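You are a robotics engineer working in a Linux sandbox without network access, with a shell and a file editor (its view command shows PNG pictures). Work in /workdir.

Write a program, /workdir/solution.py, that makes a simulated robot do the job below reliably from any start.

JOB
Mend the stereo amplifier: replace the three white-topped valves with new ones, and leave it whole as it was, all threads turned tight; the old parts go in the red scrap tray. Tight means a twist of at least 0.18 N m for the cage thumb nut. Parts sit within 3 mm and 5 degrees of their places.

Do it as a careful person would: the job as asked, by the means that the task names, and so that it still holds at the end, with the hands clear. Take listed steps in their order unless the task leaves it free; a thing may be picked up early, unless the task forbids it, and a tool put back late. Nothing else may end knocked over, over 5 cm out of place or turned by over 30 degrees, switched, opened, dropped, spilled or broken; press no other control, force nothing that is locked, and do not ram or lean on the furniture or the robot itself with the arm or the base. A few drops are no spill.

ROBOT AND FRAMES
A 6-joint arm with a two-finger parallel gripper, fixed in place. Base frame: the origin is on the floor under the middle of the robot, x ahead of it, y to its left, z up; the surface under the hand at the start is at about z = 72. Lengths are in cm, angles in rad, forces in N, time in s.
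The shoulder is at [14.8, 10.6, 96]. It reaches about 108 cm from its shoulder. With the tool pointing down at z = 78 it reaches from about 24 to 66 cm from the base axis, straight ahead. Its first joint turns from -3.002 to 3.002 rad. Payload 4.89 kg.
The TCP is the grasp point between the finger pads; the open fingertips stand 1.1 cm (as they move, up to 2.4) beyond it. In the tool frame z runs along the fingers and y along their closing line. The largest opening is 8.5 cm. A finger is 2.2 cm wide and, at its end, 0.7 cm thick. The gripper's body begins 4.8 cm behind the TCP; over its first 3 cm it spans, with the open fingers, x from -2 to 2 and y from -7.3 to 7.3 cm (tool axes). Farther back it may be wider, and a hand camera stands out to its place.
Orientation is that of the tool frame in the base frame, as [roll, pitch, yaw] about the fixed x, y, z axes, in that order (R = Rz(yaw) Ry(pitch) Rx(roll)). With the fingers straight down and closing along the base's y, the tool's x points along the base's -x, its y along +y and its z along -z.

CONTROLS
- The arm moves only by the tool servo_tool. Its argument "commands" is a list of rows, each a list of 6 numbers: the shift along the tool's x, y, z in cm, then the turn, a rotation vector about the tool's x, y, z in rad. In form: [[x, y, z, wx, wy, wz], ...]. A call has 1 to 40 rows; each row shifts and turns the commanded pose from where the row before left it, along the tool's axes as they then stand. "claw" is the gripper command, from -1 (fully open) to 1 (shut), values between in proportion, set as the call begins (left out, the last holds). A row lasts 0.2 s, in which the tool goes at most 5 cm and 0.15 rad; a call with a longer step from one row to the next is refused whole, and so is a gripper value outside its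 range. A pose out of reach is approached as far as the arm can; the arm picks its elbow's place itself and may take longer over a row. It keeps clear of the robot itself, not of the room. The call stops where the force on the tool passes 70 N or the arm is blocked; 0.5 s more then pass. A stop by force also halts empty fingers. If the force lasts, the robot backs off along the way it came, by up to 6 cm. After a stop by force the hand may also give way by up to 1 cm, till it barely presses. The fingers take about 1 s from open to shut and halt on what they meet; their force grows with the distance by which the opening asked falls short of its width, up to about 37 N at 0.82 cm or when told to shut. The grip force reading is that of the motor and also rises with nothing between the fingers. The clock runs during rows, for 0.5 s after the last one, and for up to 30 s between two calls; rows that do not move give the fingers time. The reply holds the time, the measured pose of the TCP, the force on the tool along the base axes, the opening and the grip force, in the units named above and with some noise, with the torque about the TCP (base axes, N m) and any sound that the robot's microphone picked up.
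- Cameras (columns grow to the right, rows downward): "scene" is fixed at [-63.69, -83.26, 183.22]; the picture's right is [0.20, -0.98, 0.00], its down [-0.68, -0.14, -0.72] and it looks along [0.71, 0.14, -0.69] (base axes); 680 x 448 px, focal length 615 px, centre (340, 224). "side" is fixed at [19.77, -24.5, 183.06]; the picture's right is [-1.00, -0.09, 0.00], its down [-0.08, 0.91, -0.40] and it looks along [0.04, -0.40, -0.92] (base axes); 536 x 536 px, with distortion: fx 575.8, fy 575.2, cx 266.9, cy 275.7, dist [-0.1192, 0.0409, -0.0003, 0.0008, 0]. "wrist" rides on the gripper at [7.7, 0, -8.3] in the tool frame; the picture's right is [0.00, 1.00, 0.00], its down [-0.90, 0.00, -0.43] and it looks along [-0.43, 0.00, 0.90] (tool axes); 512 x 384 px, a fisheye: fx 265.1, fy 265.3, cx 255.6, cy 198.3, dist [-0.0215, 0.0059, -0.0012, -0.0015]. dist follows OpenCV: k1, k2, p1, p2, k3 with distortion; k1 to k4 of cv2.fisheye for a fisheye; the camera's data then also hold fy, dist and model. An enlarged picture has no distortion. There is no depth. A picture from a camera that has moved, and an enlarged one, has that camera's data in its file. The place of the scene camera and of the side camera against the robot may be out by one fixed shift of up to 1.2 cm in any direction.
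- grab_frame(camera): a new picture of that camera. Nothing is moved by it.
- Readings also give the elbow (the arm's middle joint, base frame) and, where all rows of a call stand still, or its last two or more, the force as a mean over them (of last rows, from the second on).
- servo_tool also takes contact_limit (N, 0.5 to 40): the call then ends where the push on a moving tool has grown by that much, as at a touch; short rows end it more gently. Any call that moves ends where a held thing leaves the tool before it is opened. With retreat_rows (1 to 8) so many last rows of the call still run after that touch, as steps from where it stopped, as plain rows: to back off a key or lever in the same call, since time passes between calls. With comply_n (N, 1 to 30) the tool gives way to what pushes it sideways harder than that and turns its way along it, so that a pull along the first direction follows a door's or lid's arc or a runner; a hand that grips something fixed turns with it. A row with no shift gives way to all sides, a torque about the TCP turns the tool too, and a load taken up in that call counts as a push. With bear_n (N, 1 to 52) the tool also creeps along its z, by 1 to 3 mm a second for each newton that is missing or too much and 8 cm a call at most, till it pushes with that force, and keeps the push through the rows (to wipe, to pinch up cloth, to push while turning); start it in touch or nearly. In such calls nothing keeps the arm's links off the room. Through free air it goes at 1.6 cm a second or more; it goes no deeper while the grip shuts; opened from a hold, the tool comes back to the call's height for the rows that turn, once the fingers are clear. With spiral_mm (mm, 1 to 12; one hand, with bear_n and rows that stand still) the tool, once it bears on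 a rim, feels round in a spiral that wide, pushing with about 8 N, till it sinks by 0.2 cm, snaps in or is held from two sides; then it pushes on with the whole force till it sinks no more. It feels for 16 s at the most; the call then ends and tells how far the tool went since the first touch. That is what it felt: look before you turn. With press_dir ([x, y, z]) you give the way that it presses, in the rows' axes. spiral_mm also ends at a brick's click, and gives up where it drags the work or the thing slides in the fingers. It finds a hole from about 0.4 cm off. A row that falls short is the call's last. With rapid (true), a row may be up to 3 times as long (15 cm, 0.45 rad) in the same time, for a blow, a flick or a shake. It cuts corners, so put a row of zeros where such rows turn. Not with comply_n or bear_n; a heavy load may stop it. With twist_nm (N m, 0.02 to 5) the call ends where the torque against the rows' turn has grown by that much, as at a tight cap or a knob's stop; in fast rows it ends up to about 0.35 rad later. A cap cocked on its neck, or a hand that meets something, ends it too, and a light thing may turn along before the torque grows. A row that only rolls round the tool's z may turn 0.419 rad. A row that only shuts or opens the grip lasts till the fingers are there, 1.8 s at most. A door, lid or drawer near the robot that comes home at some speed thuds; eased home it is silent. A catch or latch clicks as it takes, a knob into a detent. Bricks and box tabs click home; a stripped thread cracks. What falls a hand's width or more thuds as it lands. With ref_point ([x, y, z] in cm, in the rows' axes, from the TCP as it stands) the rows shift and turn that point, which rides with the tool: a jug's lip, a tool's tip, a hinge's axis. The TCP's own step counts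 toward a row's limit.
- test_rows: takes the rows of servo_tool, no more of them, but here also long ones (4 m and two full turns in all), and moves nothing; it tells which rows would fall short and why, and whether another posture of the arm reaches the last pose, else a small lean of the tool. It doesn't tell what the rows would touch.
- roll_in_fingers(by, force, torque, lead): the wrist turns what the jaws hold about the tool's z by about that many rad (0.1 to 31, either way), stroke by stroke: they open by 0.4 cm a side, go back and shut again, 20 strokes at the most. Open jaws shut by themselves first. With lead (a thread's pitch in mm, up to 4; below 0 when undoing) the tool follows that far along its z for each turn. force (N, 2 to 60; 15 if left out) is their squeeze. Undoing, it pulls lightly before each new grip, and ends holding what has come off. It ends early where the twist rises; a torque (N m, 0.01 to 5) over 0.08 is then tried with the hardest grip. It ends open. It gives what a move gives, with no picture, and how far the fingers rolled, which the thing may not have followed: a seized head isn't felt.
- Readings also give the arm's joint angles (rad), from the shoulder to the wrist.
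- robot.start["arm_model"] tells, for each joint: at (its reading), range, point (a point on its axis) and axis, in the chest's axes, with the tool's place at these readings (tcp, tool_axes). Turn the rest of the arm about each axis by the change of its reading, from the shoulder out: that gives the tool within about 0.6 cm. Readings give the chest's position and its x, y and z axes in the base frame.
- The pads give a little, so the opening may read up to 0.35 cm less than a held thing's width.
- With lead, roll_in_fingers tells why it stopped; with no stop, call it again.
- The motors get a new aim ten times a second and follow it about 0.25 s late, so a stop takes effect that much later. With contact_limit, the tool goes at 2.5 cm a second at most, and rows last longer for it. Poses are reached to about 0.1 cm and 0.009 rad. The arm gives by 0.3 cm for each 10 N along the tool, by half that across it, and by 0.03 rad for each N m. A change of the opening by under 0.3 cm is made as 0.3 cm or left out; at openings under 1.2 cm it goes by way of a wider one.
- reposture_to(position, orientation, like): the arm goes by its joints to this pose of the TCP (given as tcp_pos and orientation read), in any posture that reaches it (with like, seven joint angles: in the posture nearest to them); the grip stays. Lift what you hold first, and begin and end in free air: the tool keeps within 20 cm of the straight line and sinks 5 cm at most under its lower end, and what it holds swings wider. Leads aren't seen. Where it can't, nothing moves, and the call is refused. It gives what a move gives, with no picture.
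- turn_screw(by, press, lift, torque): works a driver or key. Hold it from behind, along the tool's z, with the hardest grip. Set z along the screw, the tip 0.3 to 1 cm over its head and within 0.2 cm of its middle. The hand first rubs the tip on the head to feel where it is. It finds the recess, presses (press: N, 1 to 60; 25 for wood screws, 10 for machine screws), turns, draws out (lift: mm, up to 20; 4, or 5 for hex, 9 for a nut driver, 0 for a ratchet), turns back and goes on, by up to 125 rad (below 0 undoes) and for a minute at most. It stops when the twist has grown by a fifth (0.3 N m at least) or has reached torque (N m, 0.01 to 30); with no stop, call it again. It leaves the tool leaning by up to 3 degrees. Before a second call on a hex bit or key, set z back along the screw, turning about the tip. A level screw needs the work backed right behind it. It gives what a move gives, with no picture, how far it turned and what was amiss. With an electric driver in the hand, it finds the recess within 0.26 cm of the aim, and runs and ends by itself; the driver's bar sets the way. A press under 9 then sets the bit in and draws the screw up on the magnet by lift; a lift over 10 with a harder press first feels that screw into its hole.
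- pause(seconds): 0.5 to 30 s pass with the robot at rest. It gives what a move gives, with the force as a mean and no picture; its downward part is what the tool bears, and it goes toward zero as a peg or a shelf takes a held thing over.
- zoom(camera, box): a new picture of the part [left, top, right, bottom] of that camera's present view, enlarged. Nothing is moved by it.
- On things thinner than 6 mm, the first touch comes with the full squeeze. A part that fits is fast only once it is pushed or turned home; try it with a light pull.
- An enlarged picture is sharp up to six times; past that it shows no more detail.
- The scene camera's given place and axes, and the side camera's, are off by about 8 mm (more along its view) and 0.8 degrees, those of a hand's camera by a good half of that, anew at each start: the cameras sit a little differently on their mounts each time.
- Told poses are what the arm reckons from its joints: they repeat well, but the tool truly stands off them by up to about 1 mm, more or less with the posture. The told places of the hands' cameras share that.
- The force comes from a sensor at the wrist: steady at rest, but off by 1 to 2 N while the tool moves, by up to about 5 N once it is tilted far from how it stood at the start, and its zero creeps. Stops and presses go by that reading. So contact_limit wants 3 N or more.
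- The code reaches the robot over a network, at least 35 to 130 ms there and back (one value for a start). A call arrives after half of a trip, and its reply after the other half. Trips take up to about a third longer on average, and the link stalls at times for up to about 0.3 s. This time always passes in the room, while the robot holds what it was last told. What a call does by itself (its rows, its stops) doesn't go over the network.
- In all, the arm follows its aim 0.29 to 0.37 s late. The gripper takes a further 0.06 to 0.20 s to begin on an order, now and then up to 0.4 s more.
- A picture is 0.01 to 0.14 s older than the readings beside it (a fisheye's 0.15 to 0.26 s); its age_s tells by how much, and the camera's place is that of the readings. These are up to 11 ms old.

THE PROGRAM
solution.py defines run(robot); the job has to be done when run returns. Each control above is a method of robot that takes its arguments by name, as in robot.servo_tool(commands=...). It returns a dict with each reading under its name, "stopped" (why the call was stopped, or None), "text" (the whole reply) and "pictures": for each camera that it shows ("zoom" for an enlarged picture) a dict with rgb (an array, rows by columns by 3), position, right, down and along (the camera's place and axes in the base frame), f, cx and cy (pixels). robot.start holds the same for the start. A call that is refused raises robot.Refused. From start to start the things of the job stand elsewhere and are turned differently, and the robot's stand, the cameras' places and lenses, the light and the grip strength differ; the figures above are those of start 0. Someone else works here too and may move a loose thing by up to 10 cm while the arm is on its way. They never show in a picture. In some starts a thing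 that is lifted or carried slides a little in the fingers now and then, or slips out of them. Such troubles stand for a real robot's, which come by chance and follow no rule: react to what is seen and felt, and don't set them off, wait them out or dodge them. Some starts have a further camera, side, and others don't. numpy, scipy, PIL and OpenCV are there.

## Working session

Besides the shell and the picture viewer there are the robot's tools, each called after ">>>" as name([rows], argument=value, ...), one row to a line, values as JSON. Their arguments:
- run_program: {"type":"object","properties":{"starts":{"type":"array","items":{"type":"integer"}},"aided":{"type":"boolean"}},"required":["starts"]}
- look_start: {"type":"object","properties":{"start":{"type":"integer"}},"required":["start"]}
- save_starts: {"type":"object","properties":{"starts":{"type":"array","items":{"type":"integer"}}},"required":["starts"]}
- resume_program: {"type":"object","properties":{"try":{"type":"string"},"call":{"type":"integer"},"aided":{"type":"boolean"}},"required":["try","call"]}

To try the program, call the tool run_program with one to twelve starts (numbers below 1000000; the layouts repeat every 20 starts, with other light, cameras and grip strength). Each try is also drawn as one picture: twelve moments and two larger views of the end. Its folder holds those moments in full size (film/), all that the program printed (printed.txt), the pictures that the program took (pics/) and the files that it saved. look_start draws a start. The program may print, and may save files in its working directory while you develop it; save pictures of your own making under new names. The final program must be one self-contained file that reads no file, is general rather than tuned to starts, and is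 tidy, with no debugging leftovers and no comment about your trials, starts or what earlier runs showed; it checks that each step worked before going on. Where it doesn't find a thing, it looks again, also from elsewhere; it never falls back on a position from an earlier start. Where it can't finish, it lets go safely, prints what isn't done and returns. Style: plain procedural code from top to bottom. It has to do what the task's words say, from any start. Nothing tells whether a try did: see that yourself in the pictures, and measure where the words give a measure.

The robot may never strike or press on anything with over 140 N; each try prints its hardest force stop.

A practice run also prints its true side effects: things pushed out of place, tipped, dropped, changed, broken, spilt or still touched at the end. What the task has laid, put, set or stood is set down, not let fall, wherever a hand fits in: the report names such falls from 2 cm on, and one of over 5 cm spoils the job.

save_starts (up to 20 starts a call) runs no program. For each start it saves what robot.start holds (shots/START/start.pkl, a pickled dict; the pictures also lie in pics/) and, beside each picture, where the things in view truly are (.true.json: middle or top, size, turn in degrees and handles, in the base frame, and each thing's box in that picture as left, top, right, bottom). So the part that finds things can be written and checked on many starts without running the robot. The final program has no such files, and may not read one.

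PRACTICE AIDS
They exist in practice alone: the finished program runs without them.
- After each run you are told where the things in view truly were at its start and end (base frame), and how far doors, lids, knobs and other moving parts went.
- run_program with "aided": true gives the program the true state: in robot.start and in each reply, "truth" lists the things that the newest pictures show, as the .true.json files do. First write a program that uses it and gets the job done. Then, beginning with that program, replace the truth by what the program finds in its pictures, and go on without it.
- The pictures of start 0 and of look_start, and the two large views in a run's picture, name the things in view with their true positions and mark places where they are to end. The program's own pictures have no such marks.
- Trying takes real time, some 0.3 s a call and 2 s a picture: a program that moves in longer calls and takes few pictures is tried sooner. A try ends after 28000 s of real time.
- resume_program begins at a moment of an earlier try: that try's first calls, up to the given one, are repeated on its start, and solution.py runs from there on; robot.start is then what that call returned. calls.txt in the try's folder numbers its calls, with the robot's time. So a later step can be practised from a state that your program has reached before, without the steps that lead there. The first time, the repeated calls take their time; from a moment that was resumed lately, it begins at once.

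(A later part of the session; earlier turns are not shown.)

>>> run_program(starts=[203,205,208,211,212,214,216,217,220,222,229,235])

```text
start 203: the program ran to its end; ended at 1043 s after 532 calls; force stops 0; side effects: none; picture: runs/027_start203/film.png
truly, at the start (base frame, cm): valve cage middle [26.2, -57.3, 86.4], turned -135.0 degrees; mirror-topped valve middle [58.7, -41.0, 79.6], turned -135.0 degrees; mirror-topped valve middle [54.8, -44.9, 79.6], turned -135.0 degrees; mirror-topped valve middle [24.5, -58.9, 84.4], turned -135.0 degrees; mirror-topped valve middle [50.9, -48.8, 79.6], turned -135.0 degrees; cage thumb nut middle [33.8, -49.6, 90.6], turned -135.0 degrees; cage thumb nut middle [18.5, -64.9, 90.6], turned -135.0 degrees; white-topped valve middle [31.1, -52.4, 84.4], turned -135.0 degrees; white-topped valve middle [27.8, -55.6, 84.4], turned -135.0 degrees; white-topped valve middle [21.3, -62.2, 84.4], turned -135.0 degrees; scrap top [13.1, -86.6, 75.2], turned -135.0 degrees
truly, at the end (base frame, cm): valve cage middle [26.1, -57.3, 86.4], turned -135.0 degrees; mirror-topped valve middle [31.1, -52.4, 84.4], turned -135.0 degrees; mirror-topped valve middle [27.8, -55.7, 84.4], turned -135.0 degrees; mirror-topped valve middle [24.5, -58.9, 84.4], turned -135.0 degrees; mirror-topped valve middle [21.3, -62.2, 84.4], turned -135.0 degrees; cage thumb nut middle [33.8, -49.6, 90.6], turned -166.0 degrees; cage thumb nut middle [18.5, -64.9, 90.6], turned -148.0 degrees; white-topped valve middle [10.0, -90.3, 76.8], turned 45.0 degrees; white-topped valve middle [12.9, -86.9, 76.8], turned 46.0 degrees; white-topped valve middle [16.3, -83.2, 76.8], turned 45.0 degrees; scrap top [13.1,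 -86.6, 75.2], turned -135.0 degrees; stereo amplifier middle [28.6, -59.8, 83.1], turned -135.0 degrees; beige repair board middle [28.3, -59.4, 74.0], turned -135.0 degrees; red scrap tray middle [13.1, -86.6, 76.5], turned -135.0 degrees; leaflet middle [47.1, -83.4, 85.3], turned -143.0 degrees
truly, parts that move: badge press plunger slides from 0 (shut) to 31 (open) mm: -0 at the start, -0 to -0 on the way, -0 at the end; badge die slide slides from 0 (shut) to 100 (open) mm: 0 at the start, 0 to 0 on the way, 0 at the end
A thumb nut is tightened to 0.30 N m.
A thumb nut is tightened to 0.23 N m.
The three valves are replaced and the amplifier is closed.

start 205: the program ran to its end; ended at 978 s after 507 calls; force stops 0; side effects: none; picture: runs/027_start205/film.png
truly, at the start (base frame, cm): valve cage middle [22.6, -60.8, 86.4], turned -135.0 degrees; mirror-topped valve middle [55.2, -44.5, 79.6], turned -135.0 degrees; mirror-topped valve middle [51.3, -48.4, 79.6], turned -135.0 degrees; mirror-topped valve middle [21.0, -62.4, 84.4], turned -135.0 degrees; mirror-topped valve middle [47.4, -52.3, 79.6], turned -135.0 degrees; cage thumb nut middle [30.3, -53.2, 90.6], turned -135.0 degrees; cage thumb nut middle [15.0, -68.4, 90.6], turned -135.0 degrees; white-topped valve middle [27.5, -55.9, 84.4], turned -135.0 degrees; white-topped valve middle [24.3, -59.2, 84.4], turned -135.0 degrees; white-topped valve middle [17.8, -65.7, 84.4], turned -135.0 degrees; scrap top [9.6, -90.2, 75.2], turned -135.0 degrees
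truly, at the end (base frame, cm): valve cage middle [22.7, -60.7, 86.4], turned -135.0 degrees; mirror-topped valve middle [27.5, -55.9, 84.4], turned -135.0 degrees; mirror-topped valve middle [24.2, -59.2, 84.4], turned -135.0 degrees; mirror-topped valve middle [21.0, -62.4, 84.4], turned -135.0 degrees; mirror-topped valve middle [17.7, -65.7, 84.4], turned -135.0 degrees; cage thumb nut middle [30.3, -53.2, 90.6], turned -159.0 degrees; cage thumb nut middle [15.0, -68.4, 90.6], turned -145.0 degrees; white-topped valve middle [7.2, -93.3, 76.8], turned -131.0 degrees; white-topped valve middle [9.7, -90.2, 76.8], turned -134.0 degrees; white-topped valve middle [12.8, -86.8, 76.8], turned 46.0 degrees; scrap top [9.6, -90.2, 75.2], turned -135.0 degrees; stereo amplifier middle [25.1, -63.3, 83.1], turned -135.0 degrees; beige repair board middle [24.8, -62.9, 74.0], turned -135.0 degrees; red scrap tray middle [9.6, -90.2, 76.5], turned -135.0 degrees; leaflet middle [47.3, -83.4, 85.3], turned -130.0 degrees
truly, parts that move: badge press plunger slides from 0 (shut) to 31 (open) mm: -0 at the start, -0 to -0 on the way, -0 at the end; badge die slide slides from 0 (shut) to 100 (open) mm: 0 at the start, 0 to 0 on the way, 0 at the end
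A thumb nut is tightened to 0.30 N m.
A thumb nut is tightened to 0.35 N m.
The three valves are replaced and the amplifier is closed.

start 208: the program ran to its end; ended at 1061 s after 518 calls; force stops 0; side effects: none; picture: runs/027_start208/film.png
truly, at the start (base frame, cm): valve cage middle [36.8, -60.8, 86.4], turned -135.0 degrees; mirror-topped valve middle [69.3, -44.5, 79.6], turned -135.0 degrees; mirror-topped valve middle [65.4, -48.4, 79.6], turned -135.0 degrees; mirror-topped valve middle [35.2, -62.4, 84.4], turned -135.0 degrees; mirror-topped valve middle [61.5, -52.3, 79.6], turned -135.0 degrees; cage thumb nut middle [44.4, -53.2, 90.6], turned -135.0 degrees; cage thumb nut middle [29.1, -68.4, 90.6], turned -135.0 degrees; white-topped valve middle [41.7, -55.9, 84.4], turned -135.0 degrees; white-topped valve middle [38.4, -59.2, 84.4], turned -135.0 degrees; white-topped valve middle [31.9, -65.7, 84.4], turned -135.0 degrees; scrap top [23.7, -90.2, 75.2], turned -135.0 degrees; stereo amplifier middle [39.3, -63.3, 83.1], turned -135.0 degrees
truly, at the end (base frame, cm): valve cage middle [36.7, -60.8, 86.4], turned -135.0 degrees; mirror-topped valve middle [41.6, -55.9, 84.3], turned -135.0 degrees; mirror-topped valve middle [38.4, -59.2, 84.3], turned -135.0 degrees; mirror-topped valve middle [35.1, -62.4, 84.4], turned -135.0 degrees; mirror-topped valve middle [31.9, -65.7, 84.4], turned -135.0 degrees; cage thumb nut middle [44.4, -53.2, 90.6], turned -170.0 degrees; cage thumb nut middle [29.1, -68.5, 90.6], turned -165.0 degrees; white-topped valve middle [21.0, -93.6, 76.8], turned -134.0 degrees; white-topped valve middle [24.1, -90.2, 76.8], turned -134.0 degrees; white-topped valve middle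 [27.9, -86.2, 76.7], turned -134.0 degrees; scrap top [23.7, -90.2, 75.2], turned -135.0 degrees; stereo amplifier middle [39.2, -63.3, 83.1], turned -135.0 degrees; beige repair board middle [38.9, -62.9, 74.0], turned -135.0 degrees; red scrap tray middle [23.7, -90.2, 76.5], turned -135.0 degrees; leaflet middle [62.6, -81.5, 85.3], turned -140.0 degrees
truly, parts that move: badge press plunger slides from 0 (shut) to 31 (open) mm: -0 at the start, -0 to -0 on the way, -0 at the end; badge die slide slides from 0 (shut) to 100 (open) mm: 0 at the start, 0 to 0 on the way, 0 at the end
A thumb nut is tightened to 0.32 N m.
A thumb nut is tightened to 0.25 N m.
The three valves are replaced and the amplifier is closed.

start 211: the program ran to its end; ended at 1273 s after 1305 calls; force stops 0; side effects: none; picture: runs/027_start211/film.png
truly, at the start (base frame, cm): valve cage middle [26.2, -50.2, 86.4], turned -135.0 degrees; mirror-topped valve middle [58.7, -33.9, 79.6], turned -135.0 degrees; mirror-topped valve middle [54.8, -37.8, 79.6], turned -135.0 degrees; mirror-topped valve middle [24.5, -51.8, 84.4], turned -135.0 degrees; mirror-topped valve middle [50.9, -41.7, 79.6], turned -135.0 degrees; cage thumb nut middle [33.8, -42.6, 90.6], turned -135.0 degrees; cage thumb nut middle [18.5, -57.8, 90.6], turned -135.0 degrees; white-topped valve middle [31.1, -45.3, 84.4], turned -135.0 degrees; white-topped valve middle [27.8, -48.6, 84.4], turned -135.0 degrees; white-topped valve middle [21.3, -55.1, 84.4], turned -135.0 degrees; scrap top [13.1, -79.5, 75.2], turned -135.0 degrees; stereo amplifier middle [28.6, -52.7, 83.1], turned -135.0 degrees; beige repair board middle [28.3, -52.3, 74.0], turned -135.0 degrees
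truly, at the end (base frame, cm): valve cage middle [26.1, -50.1, 86.4], turned -135.0 degrees; mirror-topped valve middle [31.0, -45.3, 84.4], turned -135.0 degrees; mirror-topped valve middle [27.8, -48.6, 84.4], turned -135.0 degrees; mirror-topped valve middle [24.5, -51.8, 84.4], turned -135.0 degrees; mirror-topped valve middle [21.3, -55.1, 84.4], turned -135.0 degrees; cage thumb nut middle [29.5, -35.5, 76.2], turned 117.0 degrees; cage thumb nut middle [33.8, -42.6, 90.6], turned -140.0 degrees; white-topped valve middle [9.5, -83.8, 76.8], turned 46.0 degrees; white-topped valve middle [13.3, -79.7, 76.8], turned -133.0 degrees; white-topped valve middle [16.2, -76.3, 76.8], turned 46.0 degrees; scrap top [13.1, -79.6, 75.2], turned -135.0 degrees; stereo amplifier middle [28.6, -52.7, 83.1], turned -135.0 degrees; beige repair board middle [28.3, -52.3, 74.0], turned -135.0 degrees; leaflet middle [50.1, -73.9, 85.3], turned -131.0 degrees; red scrap tray middle [13.1, -79.6, 76.5], turned -135.0 degrees
truly, parts that move: badge press plunger slides from 0 (shut) to 31 (open) mm: -0 at the start, -0 to -0 on the way, -0 at the end; badge die slide slides from 0 (shut) to 100 (open) mm: 0 at the start, 0 to 0 on the way, 0 at the end
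Setback in fit_nut: a nut has moved.
A thumb nut is tightened to 0.26 N m.
Setback in fit_nut: a nut was not found.
Setback in fit_nut: a nut was not found.
Setback in fit_nut: a nut was not found.
Setback in fit_nut: a nut was not found.
Setback in fit_nut: a nut was not found.
Stopped because a nut was not found. Not done: closing the amplifier.

start 212: the program ran to its end; ended at 1069 s after 539 calls; force stops 0; side effects: none; picture: runs/027_start212/film.png
truly, at the start (base frame, cm): valve cage middle [19.1, -57.3, 86.4], turned -135.0 degrees; mirror-topped valve middle [51.6, -41.0, 79.6], turned -135.0 degrees; mirror-topped valve middle [47.7, -44.9, 79.6], turned -135.0 degrees; mirror-topped valve middle [17.5, -58.9, 84.4], turned -135.0 degrees; mirror-topped valve middle [43.9, -48.8, 79.6], turned -135.0 degrees; cage thumb nut middle [26.7, -49.6, 90.6], turned -135.0 degrees; cage thumb nut middle [11.5, -64.9, 90.6], turned -135.0 degrees; white-topped valve middle [24.0, -52.4, 84.4], turned -135.0 degrees; white-topped valve middle [20.7, -55.6, 84.4], turned -135.0 degrees; white-topped valve middle [14.2, -62.2, 84.4], turned -135.0 degrees; scrap top [6.0, -86.6, 75.2], turned -135.0 degrees
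truly, at the end (base frame, cm): valve cage middle [19.1, -57.2, 86.4], turned -135.0 degrees; mirror-topped valve middle [24.0, -52.4, 84.4], turned -135.0 degrees; mirror-topped valve middle [20.7, -55.7, 84.4], turned -135.0 degrees; mirror-topped valve middle [17.5, -58.9, 84.4], turned -135.0 degrees; mirror-topped valve middle [14.2, -62.1, 84.4], turned -135.0 degrees; cage thumb nut middle [26.7, -49.6, 90.6], turned -161.0 degrees; cage thumb nut middle [11.5, -64.9, 90.6], turned -144.0 degrees; white-topped valve middle [3.6, -89.8, 76.8], turned -129.0 degrees; white-topped valve middle [6.2, -86.4, 76.8], turned -134.0 degrees; white-topped valve middle [9.3, -83.3, 76.8], turned 46.0 degrees; scrap top [6.0, -86.6, 75.2], turned -135.0 degrees; stereo amplifier middle [21.6, -59.7, 83.1], turned -135.0 degrees; beige repair board middle [21.2, -59.4, 74.0], turned -135.0 degrees; red scrap tray middle [6.0, -86.6, 76.5], turned -135.0 degrees; leaflet middle [40.4, -80.6, 85.3], turned -134.0 degrees
truly, parts that move: badge press plunger slides from 0 (shut) to 31 (open) mm: -0 at the start, -0 to -0 on the way, -0 at the end; badge die slide slides from 0 (shut) to 100 (open) mm: 0 at the start, 0 to 0 on the way, 0 at the end
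A thumb nut is tightened to 0.26 N m.
A thumb nut is tightened to 0.29 N m.
The three valves are replaced and the amplifier is closed.

start 214: the program ran to its end; ended at 1094 s after 532 calls; force stops 0; side effects: none; picture: runs/027_start214/film.png
truly, at the start (base frame, cm): valve cage middle [29.7, -60.8, 86.4], turned -135.0 degrees; mirror-topped valve middle [62.2, -44.5, 79.6], turned -135.0 degrees; mirror-topped valve middle [58.3, -48.4, 79.6], turned -135.0 degrees; mirror-topped valve middle [28.1, -62.4, 84.4], turned -135.0 degrees; mirror-topped valve middle [54.5, -52.3, 79.6], turned -135.0 degrees; cage thumb nut middle [37.3, -53.2, 90.6], turned -135.0 degrees; cage thumb nut middle [22.1, -68.4, 90.6], turned -135.0 degrees; white-topped valve middle [34.6, -55.9, 84.4], turned -135.0 degrees; white-topped valve middle [31.3, -59.2, 84.4], turned -135.0 degrees; white-topped valve middle [24.8, -65.7, 84.4], turned -135.0 degrees; scrap top [16.6, -90.2, 75.2], turned -135.0 degrees
truly, at the end (base frame, cm): valve cage middle [29.7, -60.8, 86.4], turned -135.0 degrees; mirror-topped valve middle [34.6, -55.9, 84.3], turned -135.0 degrees; mirror-topped valve middle [31.3, -59.2, 84.3], turned -135.0 degrees; mirror-topped valve middle [28.1, -62.4, 84.4], turned -135.0 degrees; mirror-topped valve middle [24.8, -65.7, 84.3], turned -135.0 degrees; cage thumb nut middle [37.3, -53.1, 90.6], turned -170.0 degrees; cage thumb nut middle [22.1, -68.4, 90.6], turned -145.0 degrees; white-topped valve middle [13.3, -93.4, 76.8], turned 43.0 degrees; white-topped valve middle [17.1, -89.6, 76.7], turned -131.0 degrees; white-topped valve middle [19.7, -87.1, 76.8], turned 46.0 degrees; scrap top [16.6, -90.2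, 75.2], turned -135.0 degrees; stereo amplifier middle [32.2, -63.3, 83.1], turned -135.0 degrees; beige repair board middle [31.8, -62.9, 74.0], turned -135.0 degrees; red scrap tray middle [16.6, -90.2, 76.5], turned -135.0 degrees; leaflet middle [51.2, -86.7, 85.3], turned -141.0 degrees
truly, parts that move: badge press plunger slides from 0 (shut) to 31 (open) mm: -0 at the start, -0 to -0 on the way, -0 at the end; badge die slide slides from 0 (shut) to 100 (open) mm: 0 at the start, 0 to 0 on the way, 0 at the end
Setback in fit_cage: a part slipped out of the fingers.
A thumb nut is tightened to 0.34 N m.
A thumb nut is tightened to 0.24 N m.
The three valves are replaced and the amplifier is closed.

start 216: the program ran to its end; ended at 1044 s after 505 calls; force stops 0; side effects: none; picture: runs/027_start216/film.png
truly, at the start (base frame, cm): valve cage middle [26.2, -64.3, 86.4], turned -135.0 degrees; mirror-topped valve middle [58.7, -48.1, 79.6], turned -135.0 degrees; mirror-topped valve middle [54.8, -52.0, 79.6], turned -135.0 degrees; mirror-topped valve middle [24.5, -66.0, 84.4], turned -135.0 degrees; mirror-topped valve middle [50.9, -55.9, 79.6], turned -135.0 degrees; cage thumb nut middle [33.8, -56.7, 90.6], turned -135.0 degrees; cage thumb nut middle [18.5, -72.0, 90.6], turned -135.0 degrees; white-topped valve middle [31.0, -59.5, 84.4], turned -135.0 degrees; white-topped valve middle [27.8, -62.7, 84.4], turned -135.0 degrees; white-topped valve middle [21.3, -69.2, 84.4], turned -135.0 degrees; scrap top [13.1, -93.7, 75.2], turned -135.0 degrees; stereo amplifier middle [28.6, -66.8, 83.1], turned -135.0 degrees; beige repair board middle [28.3, -66.5, 74.0], turned -135.0 degrees
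truly, at the end (base frame, cm): valve cage middle [26.2, -64.3, 86.4], turned -135.0 degrees; mirror-topped valve middle [31.0, -59.5, 84.4], turned -135.0 degrees; mirror-topped valve middle [27.8, -62.7, 84.4], turned -135.0 degrees; mirror-topped valve middle [24.5, -66.0, 84.4], turned -135.0 degrees; mirror-topped valve middle [21.3, -69.2, 84.4], turned -135.0 degrees; cage thumb nut middle [33.8, -56.7, 90.6], turned -163.0 degrees; cage thumb nut middle [18.5, -72.0, 90.6], turned -148.0 degrees; white-topped valve middle [10.5, -96.7, 76.8], turned -131.0 degrees; white-topped valve middle [13.5, -93.0, 76.7], turned -132.0 degrees; white-topped valve middle [16.7, -89.7, 76.8], turned -134.0 degrees; scrap top [13.1, -93.7, 75.2], turned -135.0 degrees; stereo amplifier middle [28.6, -66.8, 83.1], turned -135.0 degrees; beige repair board middle [28.3, -66.5, 74.0], turned -135.0 degrees; red scrap tray middle [13.1, -93.7, 76.5], turned -135.0 degrees; leaflet middle [51.8, -86.7, 85.3], turned -130.0 degrees
truly, parts that move: badge press plunger slides from 0 (shut) to 31 (open) mm: -0 at the start, -0 to -0 on the way, -0 at the end; badge die slide slides from 0 (shut) to 100 (open) mm: 0 at the start, 0 to 0 on the way, 0 at the end
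A thumb nut is tightened to 0.35 N m.
A thumb nut is tightened to 0.25 N m.
The three valves are replaced and the amplifier is closed.

start 217: the program ran to its end; ended at 1070 s after 552 calls; force stops 0; side effects: none; picture: runs/027_start217/film.png
truly, at the start (base frame, cm): valve cage middle [15.6, -53.7, 86.4], turned -135.0 degrees; mirror-topped valve middle [48.1, -37.5, 79.6], turned -135.0 degrees; mirror-topped valve middle [44.2, -41.4, 79.6], turned -135.0 degrees; mirror-topped valve middle [13.9, -55.4, 84.4], turned -135.0 degrees; mirror-topped valve middle [40.3, -45.3, 79.6], turned -135.0 degrees; cage thumb nut middle [23.2, -46.1, 90.6], turned -135.0 degrees; cage thumb nut middle [7.9, -61.4, 90.6], turned -135.0 degrees; white-topped valve middle [20.4, -48.9, 84.4], turned -135.0 degrees; white-topped valve middle [17.2, -52.1, 84.4], turned -135.0 degrees; white-topped valve middle [10.7, -58.6, 84.4], turned -135.0 degrees; scrap top [2.5, -83.1, 75.2], turned -135.0 degrees; stereo amplifier middle [18.0, -56.2, 83.1], turned -135.0 degrees; beige repair board middle [17.7, -55.9, 74.0], turned -135.0 degrees
truly, at the end (base frame, cm): valve cage middle [15.6, -53.7, 86.4], turned -135.0 degrees; mirror-topped valve middle [20.4, -48.9, 84.4], turned -135.0 degrees; mirror-topped valve middle [17.2, -52.1, 84.3], turned -135.0 degrees; mirror-topped valve middle [13.9, -55.4, 84.4], turned -135.0 degrees; mirror-topped valve middle [10.7, -58.6, 84.3], turned -135.0 degrees; cage thumb nut middle [23.2, -46.1, 90.6], turned -150.0 degrees; cage thumb nut middle [7.9, -61.4, 90.6], turned -109.0 degrees; white-topped valve middle [-0.4, -86.9, 76.8], turned 46.0 degrees; white-topped valve middle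 [1.8, -84.2, 76.8], turned 46.0 degrees; white-topped valve middle [5.8, -79.6, 76.8], turned -134.0 degrees; scrap top [2.5, -83.1, 75.2], turned -135.0 degrees; stereo amplifier middle [18.0, -56.2, 83.1], turned -135.0 degrees; beige repair board middle [17.7, -55.9, 74.0], turned -135.0 degrees; red scrap tray middle [2.5, -83.1, 76.5], turned -135.0 degrees
truly, parts that move: badge press plunger slides from 0 (shut) to 31 (open) mm: -0 at the start, -0 to -0 on the way, -0 at the end; badge die slide slides from 0 (shut) to 100 (open) mm: 0 at the start, 0 to 0 on the way, 0 at the end
A thumb nut is tightened to 0.29 N m.
A thumb nut is tightened to 0.33 N m.
The three valves are replaced and the amplifier is closed.

start 220: the program ran to its end; ended at 1054 s after 519 calls; force stops 0; side effects: none; picture: runs/027_start220/film.png
truly, at the start (base frame, cm): valve cage middle [22.6, -60.8, 86.4], turned -135.0 degrees; mirror-topped valve middle [55.2, -44.5, 79.6], turned -135.0 degrees; mirror-topped valve middle [51.3, -48.4, 79.6], turned -135.0 degrees; mirror-topped valve middle [21.0, -62.4, 84.4], turned -135.0 degrees; mirror-topped valve middle [47.4, -52.3, 79.6], turned -135.0 degrees; cage thumb nut middle [30.3, -53.2, 90.6], turned -135.0 degrees; cage thumb nut middle [15.0, -68.4, 90.6], turned -135.0 degrees; white-topped valve middle [27.5, -55.9, 84.4], turned -135.0 degrees; white-topped valve middle [24.3, -59.2, 84.4], turned -135.0 degrees; white-topped valve middle [17.8, -65.7, 84.4], turned -135.0 degrees; scrap top [9.6, -90.2, 75.2], turned -135.0 degrees
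truly, at the end (base frame, cm): valve cage middle [22.7, -60.9, 86.4], turned -135.0 degrees; mirror-topped valve middle [27.5, -55.9, 84.4], turned -135.0 degrees; mirror-topped valve middle [24.3, -59.2, 84.3], turned -135.0 degrees; mirror-topped valve middle [21.0, -62.4, 84.4], turned -135.0 degrees; mirror-topped valve middle [17.8, -65.7, 84.3], turned -135.0 degrees; cage thumb nut middle [30.3, -53.2, 90.6], turned -161.0 degrees; cage thumb nut middle [15.0, -68.4, 90.6], turned -145.0 degrees; white-topped valve middle [6.4, -93.3, 76.8], turned -134.0 degrees; white-topped valve middle [9.8, -89.9, 76.8], turned -135.0 degrees; white-topped valve middle [13.0, -86.6, 76.8], turned -134.0 degrees; scrap top [9.6, -90.2, 75.2], turned -135.0 degrees; stereo amplifier middle [25.1, -63.3, 83.1], turned -135.0 degrees; beige repair board middle [24.8, -62.9, 74.0], turned -135.0 degrees; red scrap tray middle [9.6, -90.2, 76.5], turned -135.0 degrees; leaflet middle [48.1, -82.7, 85.3], turned -137.0 degrees
truly, parts that move: badge press plunger slides from 0 (shut) to 31 (open) mm: -0 at the start, -0 to -0 on the way, -0 at the end; badge die slide slides from 0 (shut) to 100 (open) mm: 0 at the start, 0 to 0 on the way, 0 at the end
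A thumb nut is tightened to 0.34 N m.
A thumb nut is tightened to 0.30 N m.
The three valves are replaced and the amplifier is closed.

start 222: the program ran to its end; ended at 1126 s after 548 calls; force stops 0; side effects: none; picture: runs/027_start222/film.png
truly, at the start (base frame, cm): valve cage middle [26.2, -64.3, 86.4], turned -135.0 degrees; mirror-topped valve middle [58.7, -48.1, 79.6], turned -135.0 degrees; mirror-topped valve middle [54.8, -52.0, 79.6], turned -135.0 degrees; mirror-topped valve middle [24.5, -66.0, 84.4], turned -135.0 degrees; mirror-topped valve middle [50.9, -55.9, 79.6], turned -135.0 degrees; cage thumb nut middle [33.8, -56.7, 90.6], turned -135.0 degrees; cage thumb nut middle [18.5, -72.0, 90.6], turned -135.0 degrees; white-topped valve middle [31.0, -59.5, 84.4], turned -135.0 degrees; white-topped valve middle [27.8, -62.7, 84.4], turned -135.0 degrees; white-topped valve middle [21.3, -69.2, 84.4], turned -135.0 degrees; scrap top [13.1, -93.7, 75.2], turned -135.0 degrees; stereo amplifier middle [28.6, -66.8, 83.1], turned -135.0 degrees
truly, at the end (base frame, cm): valve cage middle [26.1, -64.3, 86.4], turned -135.0 degrees; mirror-topped valve middle [31.1, -59.5, 84.3], turned -135.0 degrees; mirror-topped valve middle [27.8, -62.7, 84.4], turned -135.0 degrees; mirror-topped valve middle [24.6, -66.0, 84.4], turned -135.0 degrees; mirror-topped valve middle [21.3, -69.2, 84.3], turned -135.0 degrees; cage thumb nut middle [33.8, -56.7, 90.6], turned -163.0 degrees; cage thumb nut middle [18.5, -72.0, 90.6], turned -148.0 degrees; white-topped valve middle [9.5, -97.7, 76.8], turned 46.0 degrees; white-topped valve middle [13.0, -93.6, 76.8], turned -134.0 degrees; white-topped valve middle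 [16.2, -90.4, 76.8], turned 46.0 degrees; scrap top [13.1, -93.7, 75.2], turned -135.0 degrees; stereo amplifier middle [28.7, -66.8, 83.1], turned -135.0 degrees; beige repair board middle [28.3, -66.5, 74.0], turned -135.0 degrees; red scrap tray middle [13.1, -93.7, 76.5], turned -135.0 degrees; leaflet middle [52.2, -86.4, 85.3], turned -127.0 degrees
truly, parts that move: badge press plunger slides from 0 (shut) to 31 (open) mm: -0 at the start, -0 to -0 on the way, -0 at the end; badge die slide slides from 0 (shut) to 100 (open) mm: 0 at the start, 0 to 0 on the way, 0 at the end
Setback in fit_cage: the cage has moved.
A thumb nut is tightened to 0.27 N m.
A thumb nut is tightened to 0.26 N m.
The three valves are replaced and the amplifier is closed.

start 229: the program ran to its end; ended at 1033 s after 510 calls; force stops 0; side effects: none; picture: runs/027_start229/film.png
truly, at the start (base frame, cm): valve cage middle [36.8, -60.8, 86.4], turned -135.0 degrees; mirror-topped valve middle [69.3, -44.5, 79.6], turned -135.0 degrees; mirror-topped valve middle [65.4, -48.4, 79.6], turned -135.0 degrees; mirror-topped valve middle [35.2, -62.4, 84.4], turned -135.0 degrees; mirror-topped valve middle [61.5, -52.3, 79.6], turned -135.0 degrees; cage thumb nut middle [44.4, -53.2, 90.6], turned -135.0 degrees; cage thumb nut middle [29.1, -68.4, 90.6], turned -135.0 degrees; white-topped valve middle [41.7, -55.9, 84.4], turned -135.0 degrees; white-topped valve middle [38.4, -59.2, 84.4], turned -135.0 degrees; white-topped valve middle [31.9, -65.7, 84.4], turned -135.0 degrees; scrap top [23.7, -90.2, 75.2], turned -135.0 degrees; stereo amplifier middle [39.3, -63.3, 83.1], turned -135.0 degrees
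truly, at the end (base frame, cm): valve cage middle [36.8, -60.8, 86.4], turned -135.0 degrees; mirror-topped valve middle [41.7, -55.9, 84.3], turned -135.0 degrees; mirror-topped valve middle [38.4, -59.2, 84.3], turned -135.0 degrees; mirror-topped valve middle [35.1, -62.4, 84.4], turned -135.0 degrees; mirror-topped valve middle [31.9, -65.7, 84.3], turned -135.0 degrees; cage thumb nut middle [44.4, -53.2, 90.6], turned -164.0 degrees; cage thumb nut middle [29.1, -68.4, 90.6], turned -161.0 degrees; white-topped valve middle [20.8, -93.6, 76.8], turned -134.0 degrees; white-topped valve middle [24.1, -90.4, 76.8], turned -134.0 degrees; white-topped valve middle [27.2, -86.3, 76.8], turned -133.0 degrees; scrap top [23.7, -90.2, 75.2], turned -135.0 degrees; stereo amplifier middle [39.3, -63.3, 83.1], turned -135.0 degrees; beige repair board middle [38.9, -62.9, 74.0], turned -135.0 degrees; red scrap tray middle [23.7, -90.2, 76.5], turned -135.0 degrees; leaflet middle [57.9, -83.6, 85.3], turned -133.0 degrees
truly, parts that move: badge press plunger slides from 0 (shut) to 31 (open) mm: -0 at the start, -0 to -0 on the way, -0 at the end; badge die slide slides from 0 (shut) to 100 (open) mm: 0 at the start, 0 to 0 on the way, 0 at the end
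A thumb nut is tightened to 0.24 N m.
A thumb nut is tightened to 0.27 N m.
The three valves are replaced and the amplifier is closed.

start 235: the program ran to its end; ended at 1028 s after 512 calls; force stops 0; side effects: none; picture: runs/027_start235/film.png
truly, at the start (base frame, cm): valve cage middle [60.8, 29.7, 86.4], turned -45.0 degrees; mirror-topped valve middle [44.5, 62.2, 79.6], turned -45.0 degrees; mirror-topped valve middle [48.4, 58.4, 79.6], turned -45.0 degrees; mirror-topped valve middle [62.4, 28.1, 84.4], turned -45.0 degrees; mirror-topped valve middle [52.3, 54.5, 79.6], turned -45.0 degrees; cage thumb nut middle [53.2, 37.4, 90.6], turned -45.0 degrees; cage thumb nut middle [68.4, 22.1, 90.6], turned -45.0 degrees; white-topped valve middle [55.9, 34.6, 84.4], turned -45.0 degrees; white-topped valve middle [59.2, 31.3, 84.4], turned -45.0 degrees; white-topped valve middle [65.7, 24.8, 84.4], turned -45.0 degrees; scrap top [90.1, 16.7, 75.2], turned -45.0 degrees; stereo amplifier middle [63.3, 32.2, 83.1], turned -45.0 degrees; beige repair board middle [62.9, 31.8, 74.0], turned -45.0 degrees
truly, at the end (base frame, cm): valve cage middle [60.7, 29.7, 86.4], turned -45.0 degrees; mirror-topped valve middle [55.9, 34.6, 84.3], turned -45.0 degrees; mirror-topped valve middle [59.2, 31.3, 84.3], turned -45.0 degrees; mirror-topped valve middle [62.4, 28.1, 84.4], turned -45.0 degrees; mirror-topped valve middle [65.7, 24.8, 84.4], turned -45.0 degrees; cage thumb nut middle [53.2, 37.3, 90.6], turned -77.0 degrees; cage thumb nut middle [68.4, 22.1, 90.6], turned -77.0 degrees; white-topped valve middle [93.5, 13.9, 76.8], turned -44.0 degrees; white-topped valve middle [89.9, 17.0, 76.8], turned -44.0 degrees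; white-topped valve middle [86.9, 20.0, 76.8], turned -44.0 degrees; scrap top [90.1, 16.6, 75.2], turned -45.0 degrees; stereo amplifier middle [63.3, 32.2, 83.1], turned -45.0 degrees; beige repair board middle [62.9, 31.8, 74.0], turned -45.0 degrees; red scrap tray middle [90.1, 16.6, 76.5], turned -45.0 degrees; leaflet middle [81.0, 54.3, 85.3], turned -43.0 degrees
truly, parts that move: badge press plunger slides from 0 (shut) to 31 (open) mm: -0 at the start, -0 to -0 on the way, -0 at the end; badge die slide slides from 0 (shut) to 100 (open) mm: 0 at the start, 0 to 0 on the way, 0 at the end
A thumb nut is tightened to 0.23 N m.
A thumb nut is tightened to 0.25 N m.
The three valves are replaced and the amplifier is closed.
```

```bash
cd /workdir; ls; ls runs | tail -20; cat runs/027_start211/printed.txt; ls runs/027_start211 runs/027_start211/pics | head -120; cmp solution.py dev/solution_run027.py && echo same
```

```text
__pycache__
dev
pics
runs
shots
solution.py
src
start0
summ.py
v
026_start66
026_start69
026_start70
026_start73
026_start75
026_start77
026_start78
026_start79
027_start203
027_start205
027_start208
027_start211
027_start212
027_start214
027_start216
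027_start217
027_start220
027_start222
027_start229
027_start235
Setback in fit_nut: a nut has moved.
A thumb nut is tightened to 0.26 N m.
Setback in fit_nut: a nut was not found.
Setback in fit_nut: a nut was not found.
Setback in fit_nut: a nut was not found.
Setback in fit_nut: a nut was not found.
Setback in fit_nut: a nut was not found.
Stopped because a nut was not found. Not done: closing the amplifier.
runs/027_start211:
calls.txt
film
film.png
pics
printed.txt
solution.py

runs/027_start211/pics:
000_scene.json
000_scene.png
000_side.json
000_side.png
000_wrist.json
000_wrist.png
007_wrist.json
007_wrist.png
010_zoom.json
010_zoom.png
011_zoom.json
011_zoom.png
013_zoom.json
013_zoom.png
017_zoom.json
017_zoom.png
020_zoom.json
020_zoom.png
023_zoom.json
023_zoom.png
026_zoom.json
026_zoom.png
031_zoom.json
031_zoom.png
041_wrist.json
041_wrist.png
045_wrist.json
045_wrist.png
048_wrist.json
048_wrist.png
056_zoom.json
056_zoom.png
1002_zoom.json
1002_zoom.png
1003_zoom.json
1003_zoom.png
1004_zoom.json
1004_zoom.png
1005_zoom.json
1005_zoom.png
1006_zoom.json
1006_zoom.png
1007_zoom.json
1007_zoom.png
1008_zoom.json
1008_zoom.png
1009_zoom.json
1009_zoom.png
1010_zoom.json
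1010_zoom.png
1011_zoom.json
1011_zoom.png
1012_zoom.json
1012_zoom.png
1013_zoom.json
1013_zoom.png
1014_zoom.json
1014_zoom.png
1015_zoom.json
1015_zoom.png
1016_zoom.json
1016_zoom.png
1017_zoom.json
1017_zoom.png
1018_zoom.json
1018_zoom.png
1019_zoom.json
1019_zoom.png
1020_zoom.json
1020_zoom.png
1021_zoom.json
1021_zoom.png
1022_zoom.json
1022_zoom.png
1028_zoom.json
1028_zoom.png
1032_zoom.json
1032_zoom.png
1033_zoom.json
1033_zoom.png
1034_zoom.json
1034_zoom.png
1035_zoom.json
1035_zoom.png
1036_zoom.json
1036_zoom.png
1037_zoom.json
1037_zoom.png
1038_zoom.json
1038_zoom.png
1039_zoom.json
1039_zoom.png
1040_zoom.json
1040_zoom.png
1041_zoom.json
1041_zoom.png
1042_zoom.json
1042_zoom.png
1043_zoom.json
1043_zoom.png
1044_zoom.json
1044_zoom.png
1045_zoom.json
1045_zoom.png
1046_zoom.json
1046_zoom.png
1047_zoom.json
1047_zoom.png
1048_zoom.json
1048_zoom.png
1049_zoom.json
same
```

```bash
cd /workdir; cat src/a_head.py src/c_motion.py
```

```text
"""Replaces the white-topped valves of the stereo amplifier and closes it again.

Lengths are in cm. The pose of a thing is (x, y, z, yaw) of the middle of its underside. The
amplifier's own origin lies midway between its two studs, x along the valves, y to the back.
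"""
import cv2
import numpy as np
from scipy.optimize import least_squares
from scipy.spatial.transform import Rotation

Mishap = RuntimeError
UP = np.array([0.0, 0.0, 1.0])
STILL = [0.0] * 6
BENCH_Z = 72 + 2.8  # top of the repair board, until it has been felt

# The amplifier and its parts; heights are above the board.
STUD_X = (-10.8, 10.8)
SOCKET_X = (-6.9, -2.3, 2.3, 6.9)
HOLDER_X = (-5.5, 0.0, 5.5)
DECK, SOCKET_TOP, NUT_SEAT, STUD_TOP = 5.2, 5.4, 16.5, 16.6
CAGE_PLATE, CAGE_TOP = 9.9, 12.8
NUT_HEIGHT, NUT_WIDTH, HANDLE_WIDTH = 1.4, 2.75, 1.4
VALVE_LENGTH, VALVE_WIDTH, VALVE_IN_SOCKET, VALVE_IN_HOLDER = 8.5, 3.1, 5.3, 0.5
TRAY_FLOOR, TRAY_RIM, TRAY_LANES = 0.4, 3.5, (4.7, 0.0, -4.7)
LEDGES = (0, -2.8, DECK, 11.2, DECK + CAGE_PLATE)  # where a dropped nut may come to rest
THREAD, RISE = 12 * np.pi, 0.1 / (2 * np.pi)  # the turn that takes a nut off, and its rise for each radian
TIGHT = 0.18
VALVE_FLATS = np.pi / 12  # a valve is twelve-sided, and two of its flats face this far from the amplifier's y
WHITE_TOP = 4.2  # the least area that the top of a lying valve shows from above

# The hand. Heights of the tool are above the board, or above the top of the part that it grips.
SURVEY, CARRY_CAGE, CARRY_VALVE, CARRY_NUT = 40.0, 32.2, 28.2, 22.5
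NUT_GRIP, CAGE_GRIP, VALVE_GRIP, SHUT_TIPS = 1.1, -0.2, -1.7, 2.37
WRIST_END, STROKE = 2.85, 5.7
# The fingers, the body and the camera as balls: x, y, z in the tool frame, and radius.
HAND = np.array([(0, side * y, z, radius) for side in (-1, 1) for y, z, radius in
                 ((2.3, 0.8, 1.1), (2.9, -1.2, 1.3), (4.3, -3, 1.8), (5.3, -5, 2.2), (2, -5.5, 2.4), (5.3, -7.5, 2.2))]
                + [(0, 0, z, 6) for z in (-11, -14.5, -18, -22, -26)] + [(8.5, 0, -8.5, 3)])

# Shapes as boxes: x from, x to, y from, y to, z from, z to, colour.
BEIGE, CREAM, BLACK, MESH = (170, 160, 138), (195, 187, 150), (48, 47, 50), (72, 68, 58)
WALNUT, CHERRY, PINE, RED, SMOKE = (98, 62, 42), (142, 92, 62), (185, 145, 85), (175, 45, 42), (60, 55, 50)
AMPLIFIER = [(-13.6, 13.6, -4.4, 12.3, 0, DECK, CREAM),
             (-14.5, -13.6, -4.5, 12.5, 0, 5.4, WALNUT), (13.6, 14.5, -4.5, 12.5, 0, 5.4, WALNUT),
             *[(x - 3.2, x + 3.2, 6.2, 11.2, DECK, 11.2, BLACK) for x in (-8, 0, 8)]]
CAGE = [(-12.2, 12.2, -3.4, 3.4, 0, 9.8, MESH), (-12.2, 12.2, -1.3, 1.3, 9.8, CAGE_PLATE, BLACK),
        (-3.5, 3.5, -0.7, 0.7, 11.4, CAGE_TOP, CHERRY)]
CONTROLS = [(-9.9, -9.3, -6, -4.4, 1.8, 3.3, None), (8.4, 10.8, -5.7, -4.4, 1.5, 3.9, None)]
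NUT = [(-1.4, 1.4, -1.4, 1.4, 0, NUT_HEIGHT, None)]
CLOSED_AMPLIFIER = AMPLIFIER + [(*box[:4], box[4] + DECK, box[5] + DECK, box[6]) for box in CAGE]
HOLDER = [(-8.2, 8.2, -2.7, 2.7, 0, 1.2, PINE), *[(x - 1.2, x + 1.2, -1.2, 1.2, 1.2, 8.6, SMOKE) for x in HOLDER_X]]
TRAY = [(-8.2, 8.2, -5.7, 5.7, 0, TRAY_FLOOR, RED),
        *[(-8.6, 8.6, y - .2, y + .2, 0, TRAY_RIM, RED) for y in (-5.9, 5.9)],
        *[(x - .2, x + .2, -5.7, 5.7, 0, TRAY_RIM, RED) for x in (-8.4, 8.4)]]

# Round features as circles: radius, and height above the point that is sought.
WHEEL_RINGS, BOSS_RINGS, BORE_RINGS = [(1.4, 0)], [(0.75, 0)], [(0.33, 0)]
NUT_RINGS = WHEEL_RINGS + BORE_RINGS
OVERTURNED_RINGS = [(1.4, -0.6)] + BOSS_RINGS + BORE_RINGS
HOLE_RINGS = [(0.51, 0)]
SOCKET_RINGS = [(1.74, 0), (0.97, 0)]
VALVE_RINGS = [(1.5, -1.6), (1.2, -0.9)]


# ---------------------------------------------------------------- moving the arm

def note(arm, reading):
    arm.update(reading=reading, place=np.array(reading['tcp_pos'], float),
               axes=Rotation.from_euler('xyz', reading['orientation']).as_matrix())


def arm_of(robot):
    """What is known of the arm: its measured and commanded pose, and its camera in the tool frame."""
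    arm = dict(robot=robot, mount=np.zeros(6), held=None, refuge=None)
    note(arm, robot.start)
    picture = robot.start['pictures']['wrist']
    lens = {name: picture[name] @ arm['axes'] for name in ('right', 'down', 'along')}
    arm.update(aim=arm['place'], aim_axes=arm['axes'],
               lens=dict(picture, position=(picture['position'] - arm['place']) @ arm['axes'], **lens),
               pivot=np.add(robot.start['chest position'], robot.start['arm_model']['point'][0]))
    return arm


def downward(yaw):
    """The tool's axes with the fingers straight down and the camera on the side that yaw points to."""
    return turned(yaw) @ np.diag([1.0, -1.0, -1.0])


def leaning(yaw, lean):
    """The same with the fingertips swung by lean towards the camera's side."""
    return downward(yaw) @ Rotation.from_euler('y', lean).as_matrix()


def levelled(axes):
    return downward(np.arctan2(axes[1, 0], axes[0, 0]))


def bearing(arm, place):
    return np.arctan2(place[1] - arm['pivot'][1], place[0] - arm['pivot'][0])


def wrapped(angle):
    return (angle + np.pi) % (2 * np.pi) - np.pi


def wrist(arm):
    return arm['reading']['joint angles'][-1]


def heard(arm, sound):
    return any(line.startswith('heard') and sound in line for line in arm['reading']['text'].splitlines())


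def servo(arm, rows, **options):
    """Runs the rows and keeps track of the commanded pose. True if a touch or a twist ended them."""
    rows, begin = np.array(rows, float), arm['aim']
    note(arm, arm['robot'].servo_tool(commands=rows.tolist(), **options))
    for row in rows:
        arm['aim'] = arm['aim'] + arm['aim_axes'] @ row[:3]
        arm['aim_axes'] = arm['aim_axes'] @ Rotation.from_rotvec(row[3:]).as_matrix()
    stop = arm['reading']['stopped'] or ''
    if "row's line" in stop and not rows[:, 3:].sum(0).round(1).any():
        way = (arm['aim'] - begin) / max(np.linalg.norm(arm['aim'] - begin), 1e-6)
        arm['aim'] = begin + way * ((arm['place'] - begin) @ way)
    elif stop:
        arm.update(aim=arm['place'], aim_axes=arm['axes'])
    if 'left the tool' in stop:
        arm['held'] = None
        raise Mishap('a part slipped out of the fingers')
    if stop and 'asked' not in stop and 'spiral_mm' not in options:
        raise Mishap('the arm was stopped')
    if 'out of reach' in arm['reading']['text']:
        arm.update(aim=arm['place'], aim_axes=arm['axes'])
        raise Mishap('a place is out of reach')
    return bool(stop)


def row_between(place, axes, goal, goal_axes):
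    return np.r_[(goal - place) @ axes, Rotation.from_matrix(axes.T @ goal_axes).as_rotvec()]


def go(arm, place, axes=None, step=4.0, **options):
    """Moves straight to a pose, step cm a row, and comes to rest. True if a touch ended the move."""
    whole = row_between(arm['aim'], arm['aim_axes'], place, arm['aim_axes'] if axes is None else axes)
    count = int(np.ceil(max(np.linalg.norm(whole[:3]) / step, np.linalg.norm(whole[3:]) / 0.14, 1)))
    rows = [np.r_[whole[:3] @ Rotation.from_rotvec(whole[3:] * i / count).as_matrix(), whole[3:]] / count
            for i in range(count)] + [STILL] * 2
    if any(servo(arm, rows[i:i + 40], **options) for i in range(0, len(rows), 40)):
        return True
    if np.linalg.norm(arm['reading']['force']) < 2:
        lean = Rotation.from_matrix(arm['axes'] @ arm['aim_axes'].T).as_rotvec()
        arm['aim'] = arm['place'] - np.clip(arm['place'] - arm['aim'], -0.07, 0.07)
        arm['aim_axes'] = Rotation.from_rotvec(-np.clip(lean, -0.0055, 0.0055)).as_matrix() @ arm['axes']
    return False


def roll(arm, angle, sink=0.0, **options):
    """Turns the tool about its own axis while it sinks by so much. True if a twist ended the turn."""
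    count = max(int(np.ceil(abs(angle) / 0.4)), 1)
    return servo(arm, [[0, 0, sink / count, 0, 0, angle / count]] * count, **options)


def roll_needed(arm, place, axes):
    """The roll to make here, the way that the wrist allows, before moving on to a downward pose."""
    swing = wrapped(bearing(arm, place) - bearing(arm, arm['aim']))
    turn = row_between(arm['aim'], arm['aim_axes'], place, axes)[5]
    return np.clip(wrapped(wrist(arm) + swing + turn) - swing, -WRIST_END, WRIST_END) - wrist(arm)


def at_height(place, z):
    return np.r_[place[:2], z]


def rise(arm, z, **options):
    return z > arm['aim'][2] + 0.2 and go(arm, at_height(arm['aim'], z), **options)


def travel(arm, place, axes, z=None):
    """Rises to the height z, passes over to a downward pose and comes down to it."""
    rise(arm, place[2] if z is None else z)
    angle = roll_needed(arm, place, axes)
    if abs(angle) > 0.7:
        roll(arm, angle)
    if z is not None and z > place[2] + 0.2:
        go(arm, at_height(place, z), axes)
    go(arm, place, axes)


def reachable(arm, poses):
    """Whether the arm can pass through these (place, axes) poses from where it is."""
    angle = roll_needed(arm, *poses[0])
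    poses = [(arm['aim'], arm['aim_axes'] @ turned(angle))] + list(poses)
    rows = [[0, 0, 0, 0, 0, angle / 2]] * 2 + [row_between(*a, *b).tolist() for a, b in zip(poses, poses[1:])]
    return 'every row is in reach' in arm['robot'].test_rows(commands=np.array(rows, float).tolist())['text']


def swing_over(arm, place):
    """Turns the whole arm towards a place high over the bench and moves there. False if it cannot."""
    heading, pivot = bearing(arm, place), arm['pivot']
    angle = wrapped(heading - bearing(arm, arm['aim']))
    turns = [turned(part) for part in np.linspace(0, angle, int(abs(angle) / 0.1) + 2)[1:]]
    way = [(pivot + turn @ (arm['aim'] - pivot), turn @ arm['aim_axes']) for turn in turns]
    way.append((place, downward(heading + np.pi)))
    if not reachable(arm, way):
        return False
    for pose in way:
        go(arm, *pose)
    return True


def lower(arm, z):
    """Sinks slowly to the height z through what should be free air."""
    if go(arm, at_height(arm['aim'], z), step=0.4, contact_limit=6):
        raise Mishap('something is in the way of the hand')


def feel_down(arm, z):
    """Creeps down till it touches, at most to the height z. True if it touched."""
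    return go(arm, at_height(arm['aim'], z), step=0.1, contact_limit=4)


def feel_in(arm, push, width):
    """Bears down with the held part and feels round for its seat in a spiral."""
    servo(arm, [STILL] * 3, bear_n=push, spiral_mm=width)
    arm.update(aim=arm['place'], aim_axes=arm['axes'])
    say('spiral', arm['reading']['stopped'], heard(arm, 'snap'))  #D


def set_jaws(arm, opening):
    servo(arm, [STILL], claw=1 - 2 * opening / 8.5)
    arm.update(held=None, refuge=None)


def grip(arm, width):
    servo(arm, [STILL], claw=1)
    arm['held'] = width
    check_hold(arm)


def check_hold(arm):
    if abs(arm['reading']['width'] - arm['held']) > 0.4:
        arm['held'] = None
        raise Mishap('the fingers do not hold the part')


def bring_over(arm, point, target):
    """Shifts the tool so that a point in its frame, as measured, stands right above target."""
    miss = at_height(target - arm['place'] - arm['axes'] @ point, 0)
    if np.linalg.norm(miss) > 0.05:
        go(arm, arm['aim'] + miss)


def clearance(place, axes, things):
    """How far the hand and its camera stay from these (pose, shape) things."""
    gaps = []
    for pose, shape in things:
        ends = np.array([box[:6] for box in shape], float).reshape(-1, 3, 2)
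        points = within(pose, place + HAND[:, :3] @ axes.T)[:, None]
        gaps.append(np.min(np.linalg.norm(points - np.clip(points, ends[..., 0], ends[..., 1]), axis=-1) - HAND[:, 3:]))
    return min(gaps)


# ---------------------------------------------------------------- looking from the wrist

def look(arm):
    return view_of(arm['robot'].grab_frame(camera='wrist')['pictures']['wrist'], arm['mount'])


def look_closely(arm, point, half=2.6):
    """An enlarged view of so many cm round a point."""
    lens = arm['lens']
    sides = {name: arm['axes'] @ lens[name] for name in ('right', 'down', 'along')}
    view = view_of(dict(lens, position=arm['place'] + arm['axes'] @ lens['position'], **sides), arm['mount'])
    size = int(np.clip(half * view['f'] / np.linalg.norm(point - view['eye']), 43, 150))
    u, v = np.clip(pixels(view, point), size, np.array(lens['rgb'].shape[1::-1]) - size).astype(int).tolist()
    picture = arm['robot'].zoom(camera='wrist', box=[u - size, v - size, u + size, v + size])['pictures']['zoom']
    return view_of(picture, arm['mount'])


def rings_seen(arm, rings, guess, reach, least=0.45):
    """The centre of such circles near guess, or None."""
    score, centre = find_rings(look_closely(arm, guess, reach + rings[0][0] + 0.6), rings, guess, reach)
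    say('rings', rings[0], round(score, 2), (centre - guess).round(2), DBG.get('rings'))  #D
    return centre if score > least else None


def camera_over(arm, point, z, axes):
    """The place of the tool at height z from which its camera looks straight down on a point."""
    return at_height(point - axes[:, 0] * arm['lens']['position'][0], z)
```

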